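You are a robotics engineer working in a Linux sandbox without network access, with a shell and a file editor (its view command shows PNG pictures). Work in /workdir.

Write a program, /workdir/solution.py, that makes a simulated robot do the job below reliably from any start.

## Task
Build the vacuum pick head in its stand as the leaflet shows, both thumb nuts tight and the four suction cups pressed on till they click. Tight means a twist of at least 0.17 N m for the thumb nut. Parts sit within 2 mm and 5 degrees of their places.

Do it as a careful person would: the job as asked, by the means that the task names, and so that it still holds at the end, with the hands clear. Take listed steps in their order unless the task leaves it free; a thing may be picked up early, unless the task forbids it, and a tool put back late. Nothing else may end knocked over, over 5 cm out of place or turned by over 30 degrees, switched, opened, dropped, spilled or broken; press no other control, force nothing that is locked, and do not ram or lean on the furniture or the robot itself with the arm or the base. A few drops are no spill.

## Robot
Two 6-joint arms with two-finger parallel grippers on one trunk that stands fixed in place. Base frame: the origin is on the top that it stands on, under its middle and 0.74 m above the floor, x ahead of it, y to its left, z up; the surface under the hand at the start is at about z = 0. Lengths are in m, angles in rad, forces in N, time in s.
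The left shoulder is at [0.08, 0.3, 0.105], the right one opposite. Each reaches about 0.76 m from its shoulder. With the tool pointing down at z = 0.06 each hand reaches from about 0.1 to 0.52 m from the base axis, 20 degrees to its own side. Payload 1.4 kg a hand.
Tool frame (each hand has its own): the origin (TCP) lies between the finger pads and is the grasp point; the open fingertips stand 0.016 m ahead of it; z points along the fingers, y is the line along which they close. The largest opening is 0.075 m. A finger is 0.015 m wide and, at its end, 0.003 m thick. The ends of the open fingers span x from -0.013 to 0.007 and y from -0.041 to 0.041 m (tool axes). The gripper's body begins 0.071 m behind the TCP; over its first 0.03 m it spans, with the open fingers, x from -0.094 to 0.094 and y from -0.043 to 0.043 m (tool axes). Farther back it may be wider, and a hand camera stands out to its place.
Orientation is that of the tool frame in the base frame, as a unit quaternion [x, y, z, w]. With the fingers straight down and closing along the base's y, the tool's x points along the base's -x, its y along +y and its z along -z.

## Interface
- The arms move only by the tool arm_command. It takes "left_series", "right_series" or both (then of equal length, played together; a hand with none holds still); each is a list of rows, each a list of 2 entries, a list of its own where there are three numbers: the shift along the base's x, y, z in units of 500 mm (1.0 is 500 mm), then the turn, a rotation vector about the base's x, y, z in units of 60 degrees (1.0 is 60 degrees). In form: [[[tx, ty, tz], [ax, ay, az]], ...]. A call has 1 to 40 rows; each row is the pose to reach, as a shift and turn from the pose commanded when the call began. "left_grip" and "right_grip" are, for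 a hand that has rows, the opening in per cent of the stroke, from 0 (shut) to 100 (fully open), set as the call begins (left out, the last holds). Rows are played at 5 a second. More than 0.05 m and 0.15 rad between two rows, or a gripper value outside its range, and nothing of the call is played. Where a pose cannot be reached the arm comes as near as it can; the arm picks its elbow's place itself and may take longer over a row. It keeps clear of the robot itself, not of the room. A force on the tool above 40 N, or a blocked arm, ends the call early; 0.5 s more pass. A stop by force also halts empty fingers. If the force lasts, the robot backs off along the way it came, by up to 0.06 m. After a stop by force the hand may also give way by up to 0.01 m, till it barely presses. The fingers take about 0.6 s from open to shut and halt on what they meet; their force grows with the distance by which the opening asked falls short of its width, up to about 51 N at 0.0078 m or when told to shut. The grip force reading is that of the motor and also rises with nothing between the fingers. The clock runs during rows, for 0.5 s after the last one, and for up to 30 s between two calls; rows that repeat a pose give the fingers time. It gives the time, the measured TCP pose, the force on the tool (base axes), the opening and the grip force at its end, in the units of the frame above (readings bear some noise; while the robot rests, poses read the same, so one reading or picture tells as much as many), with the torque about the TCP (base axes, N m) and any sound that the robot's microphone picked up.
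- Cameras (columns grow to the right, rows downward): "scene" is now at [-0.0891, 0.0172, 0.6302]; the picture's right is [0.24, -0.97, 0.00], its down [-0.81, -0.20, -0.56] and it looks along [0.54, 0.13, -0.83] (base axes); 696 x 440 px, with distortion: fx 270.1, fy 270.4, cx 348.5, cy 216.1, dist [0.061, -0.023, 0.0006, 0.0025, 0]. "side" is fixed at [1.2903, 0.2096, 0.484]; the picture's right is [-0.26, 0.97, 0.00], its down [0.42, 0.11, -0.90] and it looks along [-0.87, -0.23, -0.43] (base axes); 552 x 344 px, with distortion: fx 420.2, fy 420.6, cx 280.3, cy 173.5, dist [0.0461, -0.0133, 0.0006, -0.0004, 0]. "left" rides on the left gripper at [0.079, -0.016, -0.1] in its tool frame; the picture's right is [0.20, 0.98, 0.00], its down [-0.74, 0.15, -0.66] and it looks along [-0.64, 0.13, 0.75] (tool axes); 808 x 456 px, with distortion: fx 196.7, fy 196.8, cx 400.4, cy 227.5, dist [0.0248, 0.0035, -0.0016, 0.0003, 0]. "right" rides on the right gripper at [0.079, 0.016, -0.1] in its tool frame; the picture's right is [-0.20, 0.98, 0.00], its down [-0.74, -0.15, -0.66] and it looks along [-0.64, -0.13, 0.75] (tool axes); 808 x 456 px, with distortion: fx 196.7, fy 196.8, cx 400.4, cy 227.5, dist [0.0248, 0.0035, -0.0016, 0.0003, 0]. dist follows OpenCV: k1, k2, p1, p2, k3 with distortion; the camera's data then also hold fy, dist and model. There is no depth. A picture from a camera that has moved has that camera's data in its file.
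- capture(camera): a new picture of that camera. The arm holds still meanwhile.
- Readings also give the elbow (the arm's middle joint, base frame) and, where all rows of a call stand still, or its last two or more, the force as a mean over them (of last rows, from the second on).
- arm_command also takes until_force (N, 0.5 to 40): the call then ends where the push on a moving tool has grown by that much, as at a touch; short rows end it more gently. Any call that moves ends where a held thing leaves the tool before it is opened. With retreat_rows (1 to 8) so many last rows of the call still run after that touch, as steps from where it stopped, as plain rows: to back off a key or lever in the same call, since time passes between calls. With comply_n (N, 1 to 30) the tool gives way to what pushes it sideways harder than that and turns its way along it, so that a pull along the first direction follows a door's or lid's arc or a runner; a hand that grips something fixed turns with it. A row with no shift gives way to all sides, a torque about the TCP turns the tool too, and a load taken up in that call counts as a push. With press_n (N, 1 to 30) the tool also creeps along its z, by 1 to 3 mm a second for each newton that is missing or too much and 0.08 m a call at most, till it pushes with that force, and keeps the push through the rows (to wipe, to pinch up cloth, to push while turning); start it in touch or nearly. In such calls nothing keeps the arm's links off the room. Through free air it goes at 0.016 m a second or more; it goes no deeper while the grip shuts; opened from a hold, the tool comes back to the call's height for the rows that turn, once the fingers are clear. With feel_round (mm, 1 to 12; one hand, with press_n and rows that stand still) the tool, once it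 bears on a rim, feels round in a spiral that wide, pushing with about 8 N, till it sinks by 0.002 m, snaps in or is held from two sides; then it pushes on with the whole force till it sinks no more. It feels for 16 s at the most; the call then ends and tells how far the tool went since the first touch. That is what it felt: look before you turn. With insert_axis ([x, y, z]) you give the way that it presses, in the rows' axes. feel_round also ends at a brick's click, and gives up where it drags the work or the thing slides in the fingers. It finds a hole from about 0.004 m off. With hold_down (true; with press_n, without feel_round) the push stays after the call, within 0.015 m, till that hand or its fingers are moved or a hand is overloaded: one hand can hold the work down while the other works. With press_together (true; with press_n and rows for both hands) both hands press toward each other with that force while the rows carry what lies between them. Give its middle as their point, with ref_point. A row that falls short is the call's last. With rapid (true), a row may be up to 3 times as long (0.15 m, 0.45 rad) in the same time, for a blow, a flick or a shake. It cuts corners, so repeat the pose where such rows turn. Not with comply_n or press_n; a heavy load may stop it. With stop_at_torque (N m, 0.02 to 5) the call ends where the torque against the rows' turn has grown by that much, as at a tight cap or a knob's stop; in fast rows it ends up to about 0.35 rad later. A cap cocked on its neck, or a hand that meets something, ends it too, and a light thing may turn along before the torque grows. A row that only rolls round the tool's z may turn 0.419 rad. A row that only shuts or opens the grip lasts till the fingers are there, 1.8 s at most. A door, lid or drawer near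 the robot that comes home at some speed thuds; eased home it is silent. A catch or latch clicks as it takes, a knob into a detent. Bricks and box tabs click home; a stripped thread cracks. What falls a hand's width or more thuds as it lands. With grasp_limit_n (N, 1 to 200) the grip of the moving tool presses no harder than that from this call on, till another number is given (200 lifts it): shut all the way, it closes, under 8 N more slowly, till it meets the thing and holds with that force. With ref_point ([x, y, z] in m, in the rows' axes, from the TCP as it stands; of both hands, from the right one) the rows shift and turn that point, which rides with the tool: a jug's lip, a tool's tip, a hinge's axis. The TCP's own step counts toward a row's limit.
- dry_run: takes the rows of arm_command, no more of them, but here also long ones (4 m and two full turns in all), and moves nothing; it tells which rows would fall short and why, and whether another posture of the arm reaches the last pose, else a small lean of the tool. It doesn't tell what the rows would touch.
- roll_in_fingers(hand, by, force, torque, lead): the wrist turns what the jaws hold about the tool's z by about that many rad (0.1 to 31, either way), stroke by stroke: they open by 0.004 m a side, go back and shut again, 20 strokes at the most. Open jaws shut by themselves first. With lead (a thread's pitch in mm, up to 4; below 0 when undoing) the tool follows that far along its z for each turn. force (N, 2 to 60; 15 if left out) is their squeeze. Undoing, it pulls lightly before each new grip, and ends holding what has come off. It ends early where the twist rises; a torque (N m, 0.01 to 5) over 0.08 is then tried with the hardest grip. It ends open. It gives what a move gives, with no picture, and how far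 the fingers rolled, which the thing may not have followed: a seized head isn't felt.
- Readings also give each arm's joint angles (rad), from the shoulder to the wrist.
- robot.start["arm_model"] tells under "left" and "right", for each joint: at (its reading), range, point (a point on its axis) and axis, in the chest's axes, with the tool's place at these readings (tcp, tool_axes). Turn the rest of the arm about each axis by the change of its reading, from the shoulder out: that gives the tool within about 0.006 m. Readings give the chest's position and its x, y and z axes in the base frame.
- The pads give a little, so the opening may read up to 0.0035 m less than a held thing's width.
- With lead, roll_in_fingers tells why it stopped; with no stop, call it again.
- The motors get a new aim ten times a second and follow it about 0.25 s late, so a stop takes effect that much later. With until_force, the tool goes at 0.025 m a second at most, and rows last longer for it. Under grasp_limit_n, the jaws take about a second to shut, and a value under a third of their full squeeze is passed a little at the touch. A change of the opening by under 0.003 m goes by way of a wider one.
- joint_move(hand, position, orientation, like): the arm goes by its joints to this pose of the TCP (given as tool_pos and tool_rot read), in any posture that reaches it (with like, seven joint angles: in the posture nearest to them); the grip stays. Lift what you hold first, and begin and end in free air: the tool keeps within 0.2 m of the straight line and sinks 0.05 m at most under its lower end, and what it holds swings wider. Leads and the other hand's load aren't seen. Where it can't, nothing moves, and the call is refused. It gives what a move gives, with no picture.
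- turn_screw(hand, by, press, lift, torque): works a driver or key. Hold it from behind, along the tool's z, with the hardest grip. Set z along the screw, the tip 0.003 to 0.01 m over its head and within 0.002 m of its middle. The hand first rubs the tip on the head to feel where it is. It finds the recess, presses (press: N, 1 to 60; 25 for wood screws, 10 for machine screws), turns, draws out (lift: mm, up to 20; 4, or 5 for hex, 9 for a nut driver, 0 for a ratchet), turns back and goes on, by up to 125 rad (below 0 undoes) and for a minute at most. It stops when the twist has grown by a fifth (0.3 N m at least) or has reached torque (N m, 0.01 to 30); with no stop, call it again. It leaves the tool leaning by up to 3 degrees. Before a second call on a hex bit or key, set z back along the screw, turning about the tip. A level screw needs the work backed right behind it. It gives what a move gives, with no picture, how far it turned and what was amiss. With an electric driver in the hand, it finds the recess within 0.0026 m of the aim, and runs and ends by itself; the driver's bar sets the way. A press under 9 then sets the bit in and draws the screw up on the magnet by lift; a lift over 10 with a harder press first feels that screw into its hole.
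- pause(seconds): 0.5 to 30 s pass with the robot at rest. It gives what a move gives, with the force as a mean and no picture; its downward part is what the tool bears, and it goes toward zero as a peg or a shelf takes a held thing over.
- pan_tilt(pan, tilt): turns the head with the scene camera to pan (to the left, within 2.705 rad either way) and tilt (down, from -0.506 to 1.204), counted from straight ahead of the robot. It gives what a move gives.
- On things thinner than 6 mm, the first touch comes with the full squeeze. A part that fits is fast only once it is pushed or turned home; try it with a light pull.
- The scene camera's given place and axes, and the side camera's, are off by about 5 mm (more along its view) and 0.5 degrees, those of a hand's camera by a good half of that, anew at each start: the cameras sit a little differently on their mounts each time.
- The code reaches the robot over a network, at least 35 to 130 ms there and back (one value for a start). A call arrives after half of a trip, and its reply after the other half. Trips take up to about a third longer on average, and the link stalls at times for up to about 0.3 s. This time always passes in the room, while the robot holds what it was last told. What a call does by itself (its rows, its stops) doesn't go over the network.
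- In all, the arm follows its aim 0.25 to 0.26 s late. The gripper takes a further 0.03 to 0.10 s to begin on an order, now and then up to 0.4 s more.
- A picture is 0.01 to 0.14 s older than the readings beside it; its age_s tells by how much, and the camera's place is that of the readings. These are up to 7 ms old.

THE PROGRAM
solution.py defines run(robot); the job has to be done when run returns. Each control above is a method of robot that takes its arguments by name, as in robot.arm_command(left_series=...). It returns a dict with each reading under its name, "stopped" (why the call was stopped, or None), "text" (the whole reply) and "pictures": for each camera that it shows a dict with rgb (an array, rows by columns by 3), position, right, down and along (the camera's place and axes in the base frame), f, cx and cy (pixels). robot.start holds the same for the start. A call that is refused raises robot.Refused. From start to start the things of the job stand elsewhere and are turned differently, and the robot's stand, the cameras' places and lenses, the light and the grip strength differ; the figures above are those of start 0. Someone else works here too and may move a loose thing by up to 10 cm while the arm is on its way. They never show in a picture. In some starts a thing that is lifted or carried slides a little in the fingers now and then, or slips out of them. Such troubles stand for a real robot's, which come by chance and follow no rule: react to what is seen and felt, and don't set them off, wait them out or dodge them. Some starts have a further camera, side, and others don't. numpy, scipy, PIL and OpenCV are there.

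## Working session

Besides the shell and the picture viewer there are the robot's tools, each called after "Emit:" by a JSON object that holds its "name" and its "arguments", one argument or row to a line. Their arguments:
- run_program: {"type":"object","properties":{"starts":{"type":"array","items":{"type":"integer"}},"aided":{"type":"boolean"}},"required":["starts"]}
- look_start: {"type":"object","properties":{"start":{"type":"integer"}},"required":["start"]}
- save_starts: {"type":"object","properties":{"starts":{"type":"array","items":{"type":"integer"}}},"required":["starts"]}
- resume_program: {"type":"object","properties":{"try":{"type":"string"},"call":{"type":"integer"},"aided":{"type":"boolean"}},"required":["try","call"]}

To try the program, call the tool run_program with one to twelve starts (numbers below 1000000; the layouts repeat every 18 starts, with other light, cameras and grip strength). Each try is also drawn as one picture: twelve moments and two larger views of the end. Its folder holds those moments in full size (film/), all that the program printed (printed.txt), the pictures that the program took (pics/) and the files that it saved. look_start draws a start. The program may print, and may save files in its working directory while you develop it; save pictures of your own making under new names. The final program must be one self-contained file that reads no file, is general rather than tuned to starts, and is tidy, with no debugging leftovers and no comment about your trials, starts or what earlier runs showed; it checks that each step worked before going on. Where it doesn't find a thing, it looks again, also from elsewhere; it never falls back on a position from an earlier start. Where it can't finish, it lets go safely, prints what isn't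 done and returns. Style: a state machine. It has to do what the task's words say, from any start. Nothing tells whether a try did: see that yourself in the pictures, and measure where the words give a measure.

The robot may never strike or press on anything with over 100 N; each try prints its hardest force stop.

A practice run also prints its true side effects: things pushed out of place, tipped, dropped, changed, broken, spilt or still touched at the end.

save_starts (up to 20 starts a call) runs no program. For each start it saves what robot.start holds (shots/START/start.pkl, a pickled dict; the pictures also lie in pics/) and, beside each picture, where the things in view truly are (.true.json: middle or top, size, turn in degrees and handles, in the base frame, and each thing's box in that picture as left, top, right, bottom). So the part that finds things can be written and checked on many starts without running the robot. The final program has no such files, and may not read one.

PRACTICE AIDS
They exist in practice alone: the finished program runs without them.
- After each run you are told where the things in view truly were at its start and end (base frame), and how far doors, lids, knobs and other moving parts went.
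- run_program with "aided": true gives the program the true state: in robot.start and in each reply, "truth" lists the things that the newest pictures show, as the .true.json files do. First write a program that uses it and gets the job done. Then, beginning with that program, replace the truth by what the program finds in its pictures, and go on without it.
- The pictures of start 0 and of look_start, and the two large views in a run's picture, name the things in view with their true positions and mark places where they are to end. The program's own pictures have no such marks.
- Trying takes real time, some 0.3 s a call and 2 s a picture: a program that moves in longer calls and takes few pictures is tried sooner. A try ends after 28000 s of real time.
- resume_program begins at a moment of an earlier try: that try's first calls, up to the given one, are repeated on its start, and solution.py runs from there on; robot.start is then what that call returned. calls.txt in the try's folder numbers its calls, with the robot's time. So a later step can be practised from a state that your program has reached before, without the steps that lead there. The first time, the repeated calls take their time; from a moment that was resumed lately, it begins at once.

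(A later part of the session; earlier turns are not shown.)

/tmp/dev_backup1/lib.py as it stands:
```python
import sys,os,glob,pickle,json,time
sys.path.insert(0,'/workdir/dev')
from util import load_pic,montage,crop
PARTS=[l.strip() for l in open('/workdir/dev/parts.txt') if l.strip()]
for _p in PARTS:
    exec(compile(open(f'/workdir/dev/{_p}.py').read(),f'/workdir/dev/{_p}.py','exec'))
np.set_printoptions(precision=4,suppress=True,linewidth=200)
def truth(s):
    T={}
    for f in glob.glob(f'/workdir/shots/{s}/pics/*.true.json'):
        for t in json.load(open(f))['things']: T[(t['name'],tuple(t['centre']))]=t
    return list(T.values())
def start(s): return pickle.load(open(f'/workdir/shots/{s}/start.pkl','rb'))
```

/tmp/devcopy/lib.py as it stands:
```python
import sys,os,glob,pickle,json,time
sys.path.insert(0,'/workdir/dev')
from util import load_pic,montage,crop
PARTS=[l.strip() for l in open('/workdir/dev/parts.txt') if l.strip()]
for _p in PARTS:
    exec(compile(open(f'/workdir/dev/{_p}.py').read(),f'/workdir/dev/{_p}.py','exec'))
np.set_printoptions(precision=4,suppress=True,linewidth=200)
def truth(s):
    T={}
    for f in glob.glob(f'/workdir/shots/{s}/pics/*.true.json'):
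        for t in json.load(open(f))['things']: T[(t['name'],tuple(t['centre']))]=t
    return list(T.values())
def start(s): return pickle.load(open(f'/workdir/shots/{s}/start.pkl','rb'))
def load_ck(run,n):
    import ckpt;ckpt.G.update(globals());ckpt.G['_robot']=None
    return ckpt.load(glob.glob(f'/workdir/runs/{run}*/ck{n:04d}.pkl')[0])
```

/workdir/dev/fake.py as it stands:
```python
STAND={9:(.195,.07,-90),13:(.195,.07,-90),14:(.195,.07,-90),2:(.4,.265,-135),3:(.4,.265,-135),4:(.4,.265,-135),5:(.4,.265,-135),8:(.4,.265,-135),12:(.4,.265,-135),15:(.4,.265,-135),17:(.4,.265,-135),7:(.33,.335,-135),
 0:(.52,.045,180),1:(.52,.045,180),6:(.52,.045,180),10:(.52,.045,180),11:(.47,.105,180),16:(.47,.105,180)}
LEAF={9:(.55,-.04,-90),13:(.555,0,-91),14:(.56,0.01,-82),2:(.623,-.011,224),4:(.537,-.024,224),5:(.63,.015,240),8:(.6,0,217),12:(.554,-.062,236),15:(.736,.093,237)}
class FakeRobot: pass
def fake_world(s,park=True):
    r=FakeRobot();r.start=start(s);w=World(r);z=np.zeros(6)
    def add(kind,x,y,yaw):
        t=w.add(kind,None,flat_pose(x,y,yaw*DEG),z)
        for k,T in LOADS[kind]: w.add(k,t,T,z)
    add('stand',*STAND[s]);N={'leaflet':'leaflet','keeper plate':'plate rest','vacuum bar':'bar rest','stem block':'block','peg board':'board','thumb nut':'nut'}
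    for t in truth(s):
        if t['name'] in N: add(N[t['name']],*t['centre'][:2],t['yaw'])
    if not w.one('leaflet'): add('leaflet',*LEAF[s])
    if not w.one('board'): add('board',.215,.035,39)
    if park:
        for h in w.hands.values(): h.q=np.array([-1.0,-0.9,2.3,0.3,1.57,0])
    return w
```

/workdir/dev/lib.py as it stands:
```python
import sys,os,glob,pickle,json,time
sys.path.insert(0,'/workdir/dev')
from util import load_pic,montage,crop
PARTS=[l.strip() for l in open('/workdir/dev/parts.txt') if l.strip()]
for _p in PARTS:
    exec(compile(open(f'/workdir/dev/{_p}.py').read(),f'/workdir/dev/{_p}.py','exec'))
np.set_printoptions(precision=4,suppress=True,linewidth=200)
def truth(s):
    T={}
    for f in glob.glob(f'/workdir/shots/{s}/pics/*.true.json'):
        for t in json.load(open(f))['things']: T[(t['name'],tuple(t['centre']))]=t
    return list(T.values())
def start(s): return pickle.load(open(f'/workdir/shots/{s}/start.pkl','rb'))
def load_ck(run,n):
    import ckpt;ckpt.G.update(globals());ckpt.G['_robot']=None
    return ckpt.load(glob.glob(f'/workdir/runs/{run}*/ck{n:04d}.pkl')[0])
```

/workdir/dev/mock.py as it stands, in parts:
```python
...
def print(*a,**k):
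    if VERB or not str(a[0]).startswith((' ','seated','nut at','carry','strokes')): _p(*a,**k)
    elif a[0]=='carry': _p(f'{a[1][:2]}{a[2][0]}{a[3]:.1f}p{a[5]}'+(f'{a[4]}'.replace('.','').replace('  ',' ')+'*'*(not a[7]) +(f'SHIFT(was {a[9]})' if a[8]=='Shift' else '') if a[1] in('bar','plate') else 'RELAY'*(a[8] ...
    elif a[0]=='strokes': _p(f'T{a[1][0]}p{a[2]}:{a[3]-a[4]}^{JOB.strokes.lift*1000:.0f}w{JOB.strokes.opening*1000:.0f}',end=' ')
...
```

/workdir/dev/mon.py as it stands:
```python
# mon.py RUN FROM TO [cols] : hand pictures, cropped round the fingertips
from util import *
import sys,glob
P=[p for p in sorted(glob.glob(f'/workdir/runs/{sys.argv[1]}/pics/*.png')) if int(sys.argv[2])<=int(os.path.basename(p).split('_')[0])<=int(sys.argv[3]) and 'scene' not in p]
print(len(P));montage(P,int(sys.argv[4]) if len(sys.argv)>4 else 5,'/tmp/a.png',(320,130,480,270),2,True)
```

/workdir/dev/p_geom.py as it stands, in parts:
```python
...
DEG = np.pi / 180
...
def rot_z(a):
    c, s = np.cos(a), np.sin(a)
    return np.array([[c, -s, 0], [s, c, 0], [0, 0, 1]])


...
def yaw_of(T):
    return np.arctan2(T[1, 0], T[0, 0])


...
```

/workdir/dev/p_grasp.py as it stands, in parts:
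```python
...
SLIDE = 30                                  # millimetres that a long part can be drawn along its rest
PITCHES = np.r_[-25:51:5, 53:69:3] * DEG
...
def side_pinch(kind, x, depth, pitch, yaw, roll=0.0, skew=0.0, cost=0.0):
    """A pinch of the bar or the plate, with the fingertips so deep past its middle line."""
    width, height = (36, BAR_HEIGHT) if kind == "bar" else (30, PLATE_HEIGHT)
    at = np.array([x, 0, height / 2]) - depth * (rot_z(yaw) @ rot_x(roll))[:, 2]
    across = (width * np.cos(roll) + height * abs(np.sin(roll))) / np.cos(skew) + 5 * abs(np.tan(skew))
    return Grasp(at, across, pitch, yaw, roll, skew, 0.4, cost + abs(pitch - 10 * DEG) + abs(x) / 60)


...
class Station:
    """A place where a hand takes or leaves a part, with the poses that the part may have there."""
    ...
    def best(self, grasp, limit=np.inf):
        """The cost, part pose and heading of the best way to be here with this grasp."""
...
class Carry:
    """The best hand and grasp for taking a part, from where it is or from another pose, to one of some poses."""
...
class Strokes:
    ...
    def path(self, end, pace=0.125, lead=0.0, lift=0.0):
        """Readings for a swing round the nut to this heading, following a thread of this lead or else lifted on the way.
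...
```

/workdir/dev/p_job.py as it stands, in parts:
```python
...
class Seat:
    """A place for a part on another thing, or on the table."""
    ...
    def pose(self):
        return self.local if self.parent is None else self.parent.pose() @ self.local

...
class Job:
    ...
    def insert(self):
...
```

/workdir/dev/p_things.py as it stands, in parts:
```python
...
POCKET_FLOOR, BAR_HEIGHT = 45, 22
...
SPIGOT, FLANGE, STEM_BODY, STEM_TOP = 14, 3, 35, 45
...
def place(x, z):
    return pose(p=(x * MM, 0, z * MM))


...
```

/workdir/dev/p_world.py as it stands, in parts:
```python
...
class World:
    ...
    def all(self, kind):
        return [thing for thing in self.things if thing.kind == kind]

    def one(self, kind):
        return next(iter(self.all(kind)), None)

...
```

```bash
cd /workdir/dev; cat > /tmp/t1.py <<'EOF'
import sys; sys.path.insert(0,'/workdir/dev')
from lib import *
import lib
job,st=load_ck('034_start316',178)
w=job.world; part=w.one('plate'); bar=w.one('bar')
print(st, part.pose()[:3,3], yaw_of(part.pose())/DEG, bar.pose()[:3,3], w.one('stand').pose()[:3,3])
seat=Seat(bar, place(0, BAR_HEIGHT + FLANGE)); goals=[seat.pose(), seat.turned().pose()]
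rest=part.parent.pose(); near=-np.sign(part.pose()[:3,0]@part.pose()[:3,3]); hand=w.hands['left']
for turn in np.array([0,-10,-20,-25,-30,-40])*DEG:
    turned=pose(rot_z(turn))@part.local; drawn=turned@place(near*SLIDE,0)
    c=Carry(w,part,goals,rest@drawn)
    print('turn',round(turn/DEG),'after',c.cost)
    first,*later=(Station(hand,part,[T],True) for T in (part.pose(),rest@turned,rest@drawn))
    for x in near*np.array((32,44,55,66,92)):
        out=[]
        for yaw,pitch in product((0,np.pi),PITCHES):
            pinch=side_pinch('plate',x,1,pitch,yaw)
            l=[s.best(pinch)[0] for s in later]
            f=[first.best(side_pinch('plate',x,1,pitch,yaw,skew=sk))[0] for sk in np.sign(turn)*np.array([0,12,24,36,45])*DEG]
            if np.isfinite(l).all() or np.isfinite(f).any(): out.append(f'p{pitch/DEG:.0f}:{np.round(l,1)}{np.round(f,1)}')
        print('   x',x,' '.join(out))
EOF
OMP_NUM_THREADS=1 python3 /tmp/t1.py; grep -n "rest" p_things.py | head -20
```

```text
survey [0.7382 0.1646 0.014 ] 38.07462095899011 [0.5242 0.0437 0.0453] [ 0.5249  0.0435 -0.    ]
turn 0 after inf
   x -32.0 
   x -44.0 
   x -55.0 
   x -66.0 
   x -92.0 
turn -10 after inf
   x -32.0 p50:[inf inf][inf inf inf 6.4 inf] p53:[inf inf][ inf  inf 11.7  2.6  inf] p56:[inf inf][inf inf inf 2.6 inf]
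   x -44.0 p50:[inf inf][inf inf inf 3.3 inf] p53:[inf inf][inf inf 4.9 2.3 inf] p56:[inf inf][inf inf inf 2.7 inf]
   x -55.0 p50:[inf inf][inf inf inf  3. inf] p53:[inf inf][inf inf inf 2.6 inf] p56:[inf inf][inf inf inf  3. inf]
   x -66.0 p45:[inf inf][ inf  inf  inf 11.8  inf] p50:[inf inf][inf inf inf 2.2 inf] p53:[inf inf][inf inf inf  2. inf] p56:[inf inf][inf inf inf 2.5 inf]
   x -92.0 
turn -20 after 5.650050373716134
   x -32.0 p50:[inf 3.5][inf inf inf 6.4 inf] p53:[7.6 3.5][ inf  inf 11.7  2.6  inf] p56:[inf inf][inf inf inf 2.6 inf]
   x -44.0 p50:[13.6  3.3][inf inf inf 3.3 inf] p53:[3.7 3.1][inf inf 4.9 2.3 inf] p56:[inf inf][inf inf inf 2.7 inf]
   x -55.0 p50:[3.8 inf][inf inf inf  3. inf] p53:[3.1 inf][inf inf inf 2.6 inf] p56:[inf inf][inf inf inf  3. inf]
   x -66.0 p45:[inf inf][ inf  inf  inf 11.8  inf] p50:[3.3 inf][inf inf inf 2.2 inf] p53:[3.4 inf][inf inf inf  2. inf] p56:[inf inf][inf inf inf 2.5 inf]
   x -92.0 
turn -25 after 4.366606904339088
   x -32.0 p50:[11.9  2.6][inf inf inf 6.4 inf] p53:[2.9 2.6][ inf  inf 11.7  2.6  inf] p56:[2.8 3.1][inf inf inf 2.6 inf]
   x -44.0 p50:[3.  2.3][inf inf inf 3.3 inf] p53:[2.1 2.5][inf inf 4.9 2.3 inf] p56:[2.5 inf][inf inf inf 2.7 inf]
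   x -55.0 p50:[2.2 1.5][inf inf inf  3. inf] p53:[2.  1.9][inf inf inf 2.6 inf] p56:[2.4 inf][inf inf inf  3. inf]
   x -66.0 p45:[4.3 1.5][ inf  inf  inf 11.8  inf] p50:[2.5 1.4][inf inf inf 2.2 inf] p53:[2.5 1.9][inf inf inf  2. inf] p56:[3.3 inf][inf inf inf 2.5 inf]
   x -92.0 p40:[3.3 1.6][inf inf inf inf inf] p45:[1.6 1.4][inf inf inf inf inf] p50:[1.4 1.3][inf inf inf inf inf] p53:[1.8 1.9][inf inf inf inf inf]
turn -30 after 4.077311484449815
   x -32.0 p50:[3.5 2.2][inf inf inf 6.4 inf] p53:[2.2 2.2][ inf  inf 11.7  2.6  inf] p56:[2.5 2.8][inf inf inf 2.6 inf]
   x -44.0 p50:[2.  2.1][inf inf inf 3.3 inf] p53:[1.8 2.1][inf inf 4.9 2.3 inf] p56:[2.3 2.8][inf inf inf 2.7 inf]
   x -55.0 p45:[3.6 1.4][inf inf inf inf inf] p50:[1.7 1.2][inf inf inf  3. inf] p53:[1.7 1.4][inf inf inf 2.6 inf] p56:[2.3 2.1][inf inf inf  3. inf]
   x -66.0 p45:[2.9 1.1][ inf  inf  inf 11.8  inf] p50:[2.2 1.1][inf inf inf 2.2 inf] p53:[2.2 1.2][inf inf inf  2. inf] p56:[2.8 1.9][inf inf inf 2.5 inf]
   x -92.0 p40:[1.9 1.1][inf inf inf inf inf] p45:[1.2 0.9][inf inf inf inf inf] p50:[1.1 1. ][inf inf inf inf inf] p53:[1.2 1.1][inf inf inf inf inf] p56:[1.9 1.8][inf inf inf inf inf]
turn -40 after 3.746125503171167
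   x -32.0 p50:[2.1 1.6][inf inf inf 6.4 inf] p53:[1.7 1.7][ inf  inf 11.7  2.6  inf] p56:[2.2 2.3][inf inf inf 2.6 inf]
   x -44.0 p45:[3.3 1.4][inf inf inf inf inf] p50:[1.5 1.3][inf inf inf 3.3 inf] p53:[1.5 1.5][inf inf 4.9 2.3 inf] p56:[2.1 2.1][inf inf inf 2.7 inf]
   x -55.0 p45:[1.9 1.1][inf inf inf inf inf] p50:[1.4 1. ][inf inf inf  3. inf] p53:[1.5 1.2][inf inf inf 2.6 inf] p56:[2.1 1.9][inf inf inf  3. inf]
   x -66.0 p40:[4.8 1.1][inf inf inf inf inf] p45:[2.3 0.9][ inf  inf  inf 11.8  inf] p50:[1.9 0.9][inf inf inf 2.2 inf] p53:[2.  1.1][inf inf inf  2. inf] p56:[2.6 1.8][inf inf inf 2.5 inf]
   x -92.0 p35:[3.2 1.1][inf inf inf inf inf] p40:[1.2 0.8][inf inf inf inf inf] p45:[0.9 0.8][inf inf inf inf inf] p50:[0.9 0.8][inf inf inf inf inf] p53:[1.1 1. ][inf inf inf inf inf] p56:[1.8 1.7][inf inf inf inf inf]
11:TIPPED = 48 * DEG                           # the lean of a nut that rests on its head's rim
45:def rest_shape(length, width, inner, height):
100:    "bar rest": rest_shape(85, 30, 65, BAR_REST_HEIGHT), "plate rest": rest_shape(75, 25, 65, PLATE_REST_HEIGHT),
113:    "bar rest": [("bar", place(0, BAR_REST_HEIGHT))],
114:    "plate rest": [("plate", place(0, PLATE_REST_HEIGHT))],
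```

```bash
cd /workdir/dev; f=../runs/034_start280/trace.txt; n=$(grep -n "^carry plate" $f | head -1 | cut -d: -f1); sed -n "$n,$((n+48))p" $f | cut -c1-200; grep -h "plate rest" ../runs/0[23]*_start{208,226,244,262,280,298}/trace.txt | sort -u; grep -n "sees bar\|sees stem" ../runs/034_start316/trace.txt | tail -2;  sed -n 1,14p ../runs/034_start316/trace.txt | cut -c1-150
```

```text
carry plate left 11.71 [-55.   0.   3.] 53 1.7 False Shift inf
=== approach #212 t313 real671
  #213 t319 l n16 p[681.4 149.2 93.7] dq[-239 512 -531 -265 273 202] lag[-2 12 6 -27 10 7] F[-13 3 -2] w52.8
  #214 LOOK l True sup0.78 z2.6 jump[-0.5 0.9 -0.9][0.4 0.2 -0.0] pl0.6 pl1.0 cpu0.2
      sees plate s0.96 at[751.8 182.1 14.0] up[0.0 0.0] yaw37.7 x[2.6 0.2 0.0 0.0 0.0 -1.1] true[744 188 18] yaw-141.0 tilt0 err[7.8 -5.9 0.0]
  #215 t321 l n6 p[692.4 145.9 57.7] dq[-3 65 26 -101 -12 -8] lag[-4 20 16 -18 -8 -9] F[2 -1 3] w52.8
      miss[0.6 -2.0 0.9] [-0.3 -0.3 -0.1]
  #216 LOOK l True sup0.79 z2.4 jump[-0.1 -0.3 -0.4][0.1 0.0 -0.2] pl0.5 pl0.9 cpu0.2
      sees plate s0.95 at[751.7 182.1 14.0] up[0.0 0.0] yaw37.8 x[2.6 0.1 0.0 0.0 0.0 -0.9] true[744 188 18] yaw-141.0 tilt0 err[7.7 -5.9 0.0]
  #217 t322 l n4 p[692.4 147.8 54.8] dq[-1 -0 12 -11 16 3] lag[-2 27 0 -4 11 9] F[1 -1 3] w52.8
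      nudge[-0.4 -2.4 3.5] -> [-0.2 -0.1 1.0] [0.2 -0.3 0.2]
  #218 t324 l n6 p[699.9 145.7 30.5] dq[-2 70 -41 -23 -10 -9] lag[-9 17 -2 -26 -14 -7] F[-15 3 -0] w52.8
      miss[-0.1 -2.5 -0.4] [0.3 0.0 -0.1]
  #219 LOOK l True sup0.70 z2.4 jump[-0.5 -0.2 -1.0][-0.1 0.2 -0.2] pl0.5 pl0.8 cpu0.4
      sees plate s0.78 at[751.8 181.9 14.0] up[0.0 0.0] yaw37.8 x[2.5 0.2 0.0 0.0 0.0 -1.0] true[744 188 18] yaw-141.0 tilt0 err[7.8 -6.1 0.0]
  #220 t326 l n4 p[700.5 147.0 31.3] dq[-1 -1 -1 -3 14 -3] lag[-4 17 -2 -21 15 -5] F[-6 2 0] w52.8
      nudge[-1.1 -2.6 -0.4] -> [0.1 -0.8 1.5] [0.5 -0.2 0.2]
=== shift #220 t326 real689
  #221 t328 l n7 p[688.7 160.9 31.0] dq[31 3 -16 89 225 225] lag[3 42 -51 45 15 8] F[-13 5 -1] w52.8
      miss[-1.4 -0.1 1.2] [-0.1 -0.5 0.1]
  #222 t331 l n4 p[687.9 161.9 30.4] dq[0 12 -27 29 7 4] lag[2 30 -24 16 8 4] F[-14 6 -0] w29.3 {'grasp_limit_n': 20}
  #223 t334 l n10 p[661.9 153.9 30.7] dq[29 -146 279 -134 19 22] lag[9 -24 -1 1 4 7] F[13 -4 0] w29.3
      miss[0.4 2.1 0.9] [0.0 -0.6 0.4]
  #224 t334 l n1 p[661.9 153.9 30.7] dq[-0 0 -1 0 0 -0] lag[4 -25 -0 0 4 7] F[11 -4 0] w29.3
  #225 t336 l n2 p[662.4 153.7 30.4] dq[-1 3 -5 2 0 0] lag[5 -28 5 -2 4 7] F[-2 0 1] w42.6 {'grasp_limit_n': 200}
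  #226 t338 l n6 p[653.0 152.0 57.7] dq[11 -55 -13 81 7 9] lag[7 -36 -5 6 14 9] F[1 1 -2] w42.6
      miss[-0.2 1.3 -2.8] [0.1 0.5 0.1]
  #227 LOOK l True sup0.89 z3.4 jump[-0.3 0.4 -1.4][-0.1 0.1 0.2] pl0.8 pl0.9 cpu0.3
      sees plate s0.94 at[730.7 176.5 14.0] up[0.0 0.0] yaw17.8 x[6.1 -3.6 0.0 0.0 0.0 3.3] true[724 183 18] yaw-161.0 tilt0 err[6.7 -6.5 0.0]
=== choose #227 t338 real704
carry plate left 5.86 [-32.   0.   3.] 53 1.4 True Carry 5.9
=== approach #227 t338 real705
  #228 t341 l n10 p[672.2 156.6 94.6] dq[-28 101 -332 218 -35 -36] lag[-6 25 -21 17 -8 -8] F[-15 5 -3] w42.6
  #229 LOOK l True sup0.85 z4.0 jump[-0.3 -1.8 -0.8][0.1 0.0 -0.2] pl0.8 pl0.9 cpu0.3
      sees plate s0.95 at[732.7 175.3 14.0] up[0.0 0.0] yaw17.6 x[6.7 -3.4 0.0 0.0 0.0 3.8] true[724 183 18] yaw-161.0 tilt0 err[8.7 -7.7 0.0]
  #230 t343 l n6 p[688.9 161.3 61.0] dq[-20 78 -7 -89 -8 -9] lag[-6 22 -1 -15 -12 -7] F[-8 2 0] w42.6
      miss[2.5 0.6 4.2] [-0.1 -0.7 0.2]
  #231 LOOK l True sup0.82 z4.2 jump[-0.8 -0.2 -0.2][0.1 0.2 -0.1] pl0.8 pl0.8 cpu0.2
      sees plate s0.84 at[732.2 175.6 14.0] up[0.0 0.0] yaw17.6 x[6.8 -3.4 0.0 0.0 0.0 2.5] true[724 183 18] yaw-161.0 tilt0 err[8.2 -7.4 0.0]
  #232 t344 l n3 p[686.6 161.5 51.8] dq[-2 12 3 4 -3 8] lag[-3 22 -3 14 -6 12] F[-5 2 0] w42.6
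      nudge[1.4 -0.1 7.1] -> [-0.4 0.4 -2.0] [0.1 0.4 0.2]
  #233 t346 l n5 p[694.1 163.7 32.0] dq[-8 37 12 -61 -10 -19] lag[-5 22 22 -23 -8 -4] F[-0 0 2] w42.6
      miss[0.2 0.3 1.2] [0.0 0.0 -0.1]
  #234 LOOK l True sup0.78 z2.2 jump[-0.0 -0.1 -0.1][-0.1 0.1 -0.1] pl0.7 pl0.8 cpu0.2
      sees plate s0.80 at[732.1 175.7 14.0] up[0.0 0.0] yaw17.6 x[6.8 -3.4 0.0 0.0 0.0 2.8] true[724 183 18] yaw-161.0 tilt0 err[8.1 -7.3 0.0]
=== take #234 t346 real718
  #235 t348 l n4 p[694.4 163.6 31.7] dq[-1 -4 11 -11 -0 -1] lag[-5 25 14 -14 -8 -4] F[3 -1 4] w28.9 {'grasp_limit_n': 200}
  #236 LOOK l True sup0.77 z1.6 jump[-0.1 0.2 0.2][-0.0 0.1 -0.0] pl0.6 pl0.8 cpu0.2
      sees plate s0.79 at[732.0 175.8 14.0] up[0.0 0.0] yaw17.6 x[6.8 -3.5 0.0 0.0 0.0 3.6] true[725 183 18] yaw-161.0 tilt0 err[7.0 -7.2 0.0]
  plate rest 1.74 [0.749 0.189] 38
  plate rest 1.76 [0.745 0.183] 38
  plate rest 1.76 [0.75  0.179] 39
  plate rest 1.78 [0.757 0.191] 39
  plate rest 1.79 [0.748 0.18 ] 38
  plate rest 1.83 [0.734 0.194] 39
  plate rest 1.88 [0.745 0.19 ] 39
384:      sees stem s0.73 at[476.1 45.1 67.6] up[-0.2 0.3] yaw-1.3 x[-0.1 0.3 0.3 -3.0 -4.6 0.0] true[473 55 83] yaw-158.0 tilt0 err[3.0 -9.8 0.1]
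387:      sees stem s0.77 at[475.7 45.3 67.8] up[-0.3 0.1] yaw-1.3 x[-0.5 0.4 0.4 0.2 -5.4 0.0] true[473 55 83] yaw-158.0 tilt0 err[2.7 -9.7 0.3]
=== prepare #0 t0 real0
  #4 t5 l n15 p[215.7 299.8 201.8] dq[3 -1143 670 -86 21 -22] lag[3 -0 10 -12 4 -3] F[1 3 3] w75.0
  #6 t9 r n15 p[212.4 -268.9 201.4] dq[-2 -1147 708 -120 19 -213] lag[3 -6 12 -16 6 -4] F[1 2 3] w75.2
  #7 t14 l n21 p[10.1 589.9 200.9] dq[-1765 704 -489 12 -24 19] lag[-6 16 -27 1 -2 6] F[0 -4 -5] w75.0
=== survey #8 t15 real20
  #9 t17 r n8 p[215.9 -299.6 201.7] dq[-219 -2 -1 -2 -22 11] lag[5 -2 -13 -14 -2 13] F[0 3 -3] w75.2
  leaflet 1.79 [ 0.593 -0.324] -176
  stand 1.74 [0.512 0.046] 0
  plate rest 1.74 [0.73  0.174] 39
  board 1.81 [0.226 0.027] 6
  block 1.83 [ 0.187 -0.094] 153
  bar rest 1.75 [ 0.736 -0.034] 10
  nut 1.56 [0.253 0.089] 0
  nut 1.55 [0.373 0.198] 0
```

```bash
cd /workdir/dev; sed -n 1,60p p_things.py; cat p_plan.py | sed -n 1,75p
```

```text
# ---------------------------------------------------------------- the things of the job (millimetres)

HOLES = (-48, -16, 16, 48)          # stem places along the bar
STUDS = (-88, 88)
STORED = (-75, -25, 25, 75)         # places along the stem block and the peg board
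POCKET_FLOOR, BAR_HEIGHT = 45, 22
BAR_REST_HEIGHT, PLATE_REST_HEIGHT, BLOCK_HEIGHT, BOARD_HEIGHT = 34, 14, 20, 10
PLATE_HEIGHT, NUT_HEIGHT, CUP_HEIGHT = 8, 16, 22
THREAD_START, THREAD_LEAD = 7.5, 1.25       # a nut's height over the plate when it is put on; its way in one turn
TIPPED = 48 * DEG                           # the lean of a nut that rests on its head's rim
SPIGOT, FLANGE, STEM_BODY, STEM_TOP = 14, 3, 35, 45


def stand_shape():
    shape = Shape().box((-135, -44.7, 0), (135, 44.7, 7.5), "top foot")
    for k in (-1, 1):
        inner, outer = k * 70.6, k * 111.5
        lo, hi = sorted((inner, outer))
        shape.box((lo, -26.2, 7.5), (hi, 26.2, POCKET_FLOOR), "side foot")
        shape.box((min(k * 105, outer), -26.2, POCKET_FLOOR), (max(k * 105, outer), 26.2, 54), "")
        shape.line((outer, -26.2, 54), (outer, 26.2, 54)).line((inner, -19, POCKET_FLOOR - 0.5), (inner, 19, POCKET_FLOOR - 0.5))
        for side in (-1, 1):
            shape.box((lo, min(side * 20, side * 26.2), POCKET_FLOOR), (hi, max(side * 20, side * 26.2), 54), "")
            shape.line((inner, side * 26.2, 54), (outer, side * 26.2, 54))
    return shape


def bar_shape():
    shape = Shape().box((-103, -18, 0), (103, 18, 21.6)).turned(0, 0, -26, 0, 16.8, rims="foot")
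    for x in HOLES:
        shape.ring(x, 0, 21.6, 6.6)
    for x in STUDS:
        shape.turned(x, 0, 21.6, 46.8, 3.8, rims="top")
    return shape


def plate_shape():
    shape = Shape().box((-103, -15, 0), (103, 15, 7.5))
    for x in HOLES + STUDS:
        shape.ring(x, 0, 7.5, 6.5 if x in HOLES else 4.5)
    return shape


def rest_shape(length, width, inner, height):
    shape = Shape().box((-length, -width, 0), (length, width, 3), "top foot")
    return shape.box((-length, -width, 3), (-inner, width, height), "top side") \
                .box((inner, -width, 3), (length, width, height), "top side")


def stem_shape():
    shape = Shape(2).turned(0, 0, 0, FLANGE + 0.5, 9).turned(0, 0, FLANGE, STEM_BODY, 6, rims="top")
    for height in (-8.0, -10.1):        # the sealing ring
        shape.ring(0, 0, height, 5.1, ((1, 0), (1, 0)))
    return shape.turned(0, 0, STEM_BODY, 42, 3.6, rims="").ring(0, 0, STEM_TOP, 1.6).turned(0, 0, -SPIGOT, 0, 5, rims="foot")


def cup_shape():
    shape = Shape(2).turned(0, 0, 0, 8, 7.3, rims="foot").turned(0, 0, 10.7, 11.7, 9.9, rims="foot")
    return shape.turned(0, 0, 11.7, 21, 9.3, rims="").turned(0, 0, 21, CUP_HEIGHT, 9.7, rims="top")

# ---------------------------------------------------------------- clearances and ways

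PARKED = {"left": np.array([-1.75, 0, 1.5, 1.3, np.pi / 2, 0]), "right": np.array([0, -0.7, 2.0, 1.3, np.pi / 2, 0])}
LOOKOUTS = [np.array([yaw, -0.35, 1.7, 1.48, np.pi / 2, 0]) for yaw in (0.1, 0.9)]
WALL_BEHIND_STAND = 0.515
WIDE_GAPS, NARROW_GAPS = (0.025, 0.025, 0.05, 0.035), (0.012, 0.012, 0.03, 0.02)


class Room:
    """What one hand has to keep clear of, with the other arm where it is or else parked."""

    def __init__(self, hand, but=(), parked=False):
        world = hand.world
        self.hand, other = hand, world.other(hand)
        self.solids = world.solids(but)
        self.fixed = np.vstack([MAST_BALLS, *arm_balls(other.side, PARKED[other.side] if parked else other.q, other.width)])
        self.foot, self.offsets = hand.errors(None)
        self.wall = None
        if world.one("leaflet") and world.one("stand"):
            stand = world.one("stand").pose()
            back = stand[:3, 1] * np.sign(stand[:3, 1] @ (world.one("leaflet").pose() - stand)[:3, 3])
            self.wall = np.r_[back, 1], back @ stand[:3, 3] + WALL_BEHIND_STAND

    def gaps_to_things(self, balls):
        gaps = balls[:, 2] - balls[:, 3]
        if self.wall:
            gaps = np.minimum(gaps, self.wall[1] - balls @ self.wall[0])
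        for shape, back, size in self.solids:
            own = moved_balls(back, balls)
            near = np.linalg.norm(own[:, :3], axis=1) - own[:, 3] < size + 0.05
            if near.any():
                gaps[near] = np.minimum(gaps[near], shape.gaps(own[near]) - (0.025 if size > 0.2 else 0))
        return gaps

    def gaps(self, q, width, load=None, sway=0.0):
        """At these readings, the clearance of the fingertips and of the rest from the things and from the robot, and the freedom.

        The gripper may sway by the given angle about its fingertips."""
        upper, fore, gripper = (moved_balls(self.foot, b) for b in arm_balls(self.hand.side, q + self.offsets, width))
        gripper[:, 3] += sway * np.linalg.norm(gripper[:, :3] - gripper[:2, :3].mean(0), axis=1)
        if load is not None:
            gripper = np.vstack([gripper, moved_balls(self.hand.pose_at(q), load)])
        moving = np.vstack([gripper, fore, upper[5:]])
        gaps = self.gaps_to_things(moving)
        own = min(gap_between(gripper, upper), gap_between(moving, self.fixed))
        return np.array([gaps[:FINGERTIP_BALLS].min(), gaps[FINGERTIP_BALLS:].min(), own, freedom(self.hand.side, q)])

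    def risk(self, q, width, sway=0.0):
        """A cost for how narrow things are at these readings."""
        tips, rest, own, free = self.gaps(q, width, sway=sway)
        if min(tips, rest, free) < 0.0005 or own < 0.008:
            return np.inf
        return 0.002 / (tips + 0.001) + 0.008 / (rest + 0.003) + 4 * np.exp(-own / 0.015) + 4 * np.exp(-free / 0.009)

    def way(self, start, goal, width, load=None):
        """Readings to pass on the way between two postures, or None."""
        ends = np.array([self.gaps(q, width, load) - 0.002 for q in (start, goal)])
        points = np.array([self.hand.pose_at(q)[:3, 3] for q in (start, goal)])
        rng = np.random.default_rng(1)

        def free(a, b, wanted):
            count = int(np.abs((b - a) * (1, 1, 1, 0.5, 0.4, 0.3)).max() / 0.02) + 2
            for q in rng.permutation(np.linspace(a, b, count)):
                away = np.maximum(np.linalg.norm(self.hand.pose_at(q)[:3, 3] - points, axis=1) - 0.01, 0)
                needed = np.minimum(wanted, (ends + np.outer(away, (0.25, 0.25, 0.1, 0.1))).min(0))
                if (self.gaps(q, width, load) < needed).any():
                    return False
            return True

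        def raised(q, angle):
            return np.clip(q + angle * np.array([0, -1, 0, 0.3, 0, 0]), LOW + 0.05, HIGH - 0.05)

        def lifted(q, height):
            above = self.hand.joints_to(shifted(self.hand.pose_at(q), height * UP), 0.03)
```

```bash
cd /workdir/dev; python3 mon.py 034_start280 214 236; ls ../runs/034_start280/ov02[0-3]*
```

```text
8
../runs/034_start280/ov0200.jpg
../runs/034_start280/ov0207.jpg
../runs/034_start280/ov0210.jpg
../runs/034_start280/ov0212.jpg
../runs/034_start280/ov0214.jpg
../runs/034_start280/ov0216.jpg
../runs/034_start280/ov0219.jpg
../runs/034_start280/ov0227.jpg
../runs/034_start280/ov0229.jpg
../runs/034_start280/ov0231.jpg
../runs/034_start280/ov0234.jpg
../runs/034_start280/ov0236.jpg
../runs/034_start280/ov0238.jpg
```

```bash
cd /workdir/dev; cat mock.py; nproc; grep -h "^  left foot" ../runs/03[234]*/trace.txt | cut -c1-100 | head -40; grep -l "no hand can" ../runs/0[123]*/printed.txt
```

```text
# a kinematic stand-in for the robot: finds Python errors and planning failures without the simulator
exec(open('/workdir/dev/lib.py').read());exec(open('/workdir/dev/fake.py').read())
import traceback
VERB='-v' in sys.argv
_p=print
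def print(*a,**k):
    if VERB or not str(a[0]).startswith((' ','seated','nut at','carry','strokes')): _p(*a,**k)
    elif a[0]=='carry': _p(f'{a[1][:2]}{a[2][0]}{a[3]:.1f}p{a[5]}'+(f'{a[4]}'.replace('.','').replace('  ',' ')+'*'*(not a[7]) +(f'SHIFT(was {a[9]})' if a[8]=='Shift' else '') if a[1] in('bar','plate') else 'RELAY'*(a[8]=='Relay')),end=' ')
    elif a[0]=='strokes': _p(f'T{a[1][0]}p{a[2]}:{a[3]-a[4]}^{JOB.strokes.lift*1000:.0f}w{JOB.strokes.opening*1000:.0f}',end=' ')
ROWS=[0,0]
def send(self,aims,width=None,**o):
    ROWS[0]+=len(aims)+3
    w=self.world;w.reply={'text':'snap','stopped':None};w.heard='snap'*(STATE[0]=='press')
    if width is not None: self.width=width if width>0 else (JOB.carry.grasp.width if STATE[0]=='take' else JOB.carry.pinch.width if STATE[0]=='shift' else .023)
    self.aim=aims[-1];return True
def follow(self,path,hold=2,learn=True,effort=None,width=None,**o):
    self.send(list(path)+[path[-1]]*hold,width)
    if STATE[0] in('insert','press'):
        old=self.q;self.q=path[-1];d=JOB.heights().min()
        if d<0: self.q=self.joints_to(shifted(self.pose(),-d*UP),0)
    elif 'stop_at_torque' in o and JOB.clearance()<1e-5: return False
    elif effort is None or STATE[0]=='shift': self.q=path[-1]
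    return True
def look(self,*a,**k): ROWS[1]+=1;return True
Job.leeway=lambda s:0;Job.recover=lambda s:None;Hand.send=send;Hand.follow=follow;World.look=look;Hand.take_command=lambda s:None
for s in [int(a) for a in sys.argv[1:] if a!='-v']:
    w=fake_world(s);w.robot.Refused=KeyError;JOB=Job.__new__(Job);r=FakeRobot();r.start=start(s);Job.__init__(JOB,r);JOB.world=w;t=time.time();ROWS[:]=0,0
    for h in w.hands.values(): h.q=PARKED[h.side].copy();h.aim=h.q
    STATE=['choose'];_p(s,end=': ')
    try:
        while STATE[0]: last=STATE[0];STATE[0]=JOB.step(STATE[0])
    except Exception: traceback.print_exc()
    _p('END',last,f'cpu{time.time()-t:.0f} move{ROWS[0]/5:.0f} looks{ROWS[1]}',flush=True)
2
  left foot [1.9 1.6 0.1 1.5 -2.3 -0.4] off [13.1 4.6 -1.9 24.1 2.5 23.6] lag [-0 -0 -2 -3 -2 -1 0 -
  left foot [2.3 1.5 0.3 2.1 -11.2 0.1] off [-4.0 11.6 1.0 12.3 -10.7 -15.0] lag [0 4 -5 2 -1 -1 0 1
  left foot [-2.8 2.4 -2.2 -4.2 -15.4 -0.3] off [15.9 16.9 -10.9 20.3 46.6 70.6] lag [-1 -1 -0 -2 1 
  left foot [0.6 0.1 -1.7 -3.1 -26.4 0.1] off [-3.7 19.4 -0.3 -20.9 5.3 0.7] lag [-4 -2 -2 -6 -1 -7 
  left foot [-1.8 0.5 -0.1 1.0 -7.2 -0.3] off [15.4 -6.9 12.3 -37.9 19.6 60.7] lag [-0 -1 -1 -0 3 0 
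  left foot [3.1 2.3 -2.8 3.8 2.1 0.3] off [-16.8 -11.8 5.4 33.5 -42.6 53.0] lag [-0 3 -2 2 -0 0 0 -
  left foot [-1.0 3.7 -0.6 2.4 -18.5 -0.1] off [5.7 16.0 -4.4 -25.5 -36.0 51.9] lag [-0 -4 -2 0 -1 -
  left foot [1.1 0.8 -1.4 -0.7 -17.9 -0.6] off [32.1 17.4 -5.7 15.6 43.0 72.8] lag [0 1 -2 0 -0 3 0 
  left foot [0.2 0.8 1.5 2.6 -28.5 -0.1] off [0.1 21.5 8.5 -25.6 -0.1 -2.3] lag [1 -2 -1 1 1 2 -1 1 
  left foot [3.3 2.3 -6.1 0.8 -4.5 0.4] off [-16.7 -0.4 -2.8 86.6 -42.4 5.1] lag [-0 -1 -1 2 2 1 1 1
  left foot [-2.0 0.9 1.2 1.8 -11.8 -0.2] off [7.7 0.4 13.3 -39.6 12.0 61.8] lag [0 1 -2 0 0 0 0 -1 
  left foot [-5.6 -0.0 2.0 4.3 -16.7 -0.1] off [9.5 18.9 -0.2 -61.5 -9.5 -28.1] lag [-1 -2 0 0 2 -0 
  left foot [0.8 1.0 -0.9 1.0 -20.1 0.4] off [-8.6 20.5 -2.2 10.3 -59.7 37.9] lag [0 1 -1 1 1 0 0 -0
  left foot [-2.5 -0.7 1.5 -3.1 -11.0 -0.2] off [7.9 15.1 -7.7 -72.0 65.6 -24.3] lag [1 -2 0 -1 1 0 
  left foot [1.3 1.7 -3.7 3.2 -9.3 0.4] off [-21.3 1.3 -5.9 39.2 -45.2 53.8] lag [1 -1 0 -1 2 -0 -0 
  left foot [-3.9 2.6 -0.9 6.2 -19.5 0.1] off [-7.4 8.7 1.2 -34.0 -41.9 48.9] lag [2 -1 -0 2 2 0 -1 
  left foot [-2.4 -0.0 1.1 -0.1 -11.0 -0.4] off [11.6 8.8 -2.2 -40.3 4.8 43.1] lag [-0 0 -2 1 1 3 0 
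  left foot [0.4 -0.1 -2.1 2.3 -7.1 -0.2] off [11.3 10.7 -15.3 28.8 2.5 18.0] lag [2 -1 -1 -0 2 3 -1
  left foot [2.1 1.5 0.8 3.5 -7.2 -0.1] off [4.5 13.5 -1.9 25.7 -4.8 27.5] lag [1 -1 -1 0 2 3 -1 -0 
  left foot [0.8 0.5 -0.9 2.2 -9.3 -0.0] off [5.0 4.7 7.3 16.3 16.6 -42.9] lag [-0 -2 -1 0 1 0 0 1 -
  left foot [1.7 -0.5 -1.4 3.3 -15.8 0.3] off [-5.2 11.7 2.3 28.6 34.9 -13.3] lag [-1 -3 2 -2 -0 1 0
  left foot [0.3 0.3 -0.3 4.7 -12.9 0.1] off [-5.8 10.6 1.9 18.2 -17.2 -19.9] lag [-1 0 -1 1 0 0 0 0
  left foot [1.4 1.2 -0.8 -0.9 -11.4 -0.9] off [41.7 10.9 -4.4 10.3 10.4 64.2] lag [2 -1 0 -1 2 0 -1
  left foot [0.5 0.5 -0.8 -0.5 -14.7 -0.2] off [10.0 14.4 -1.6 10.9 44.1 67.6] lag [1 0 -1 -0 3 3 -1
  left foot [0.1 -0.6 1.6 2.7 -25.0 -0.0] off [0.8 21.8 6.6 -23.9 2.7 -2.5] lag [2 -3 0 -0 2 4 -2 1 
  left foot [-3.5 4.9 2.3 2.7 -15.3 -0.2] off [15.4 13.3 5.9 -63.2 -8.6 -24.2] lag [-3 -2 0 -0 2 1 2
  left foot [1.3 0.6 -0.5 0.8 -18.1 0.3] off [-6.3 10.1 7.7 6.6 -58.2 36.4] lag [-0 -2 -1 -0 0 -1 0 
  left foot [-0.7 1.0 -1.1 1.8 -5.9 1.0] off [-34.6 6.8 -7.9 25.1 2.0 16.9] lag [3 -1 -1 -0 3 3 -1 0
  left foot [-6.1 -1.9 2.9 0.6 -18.3 -0.1] off [11.0 19.4 3.7 -64.3 -5.3 -25.2] lag [-2 -0 -1 2 1 -0
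  left foot [-3.5 1.6 2.3 2.7 -13.8 -0.5] off [25.1 13.0 5.8 -68.1 -0.4 -19.6] lag [-2 -2 1 0 -1 0 1
../runs/027_start208/printed.txt
../runs/032_start189/printed.txt
../runs/033_start262/printed.txt
../runs/034_start316/printed.txt
```

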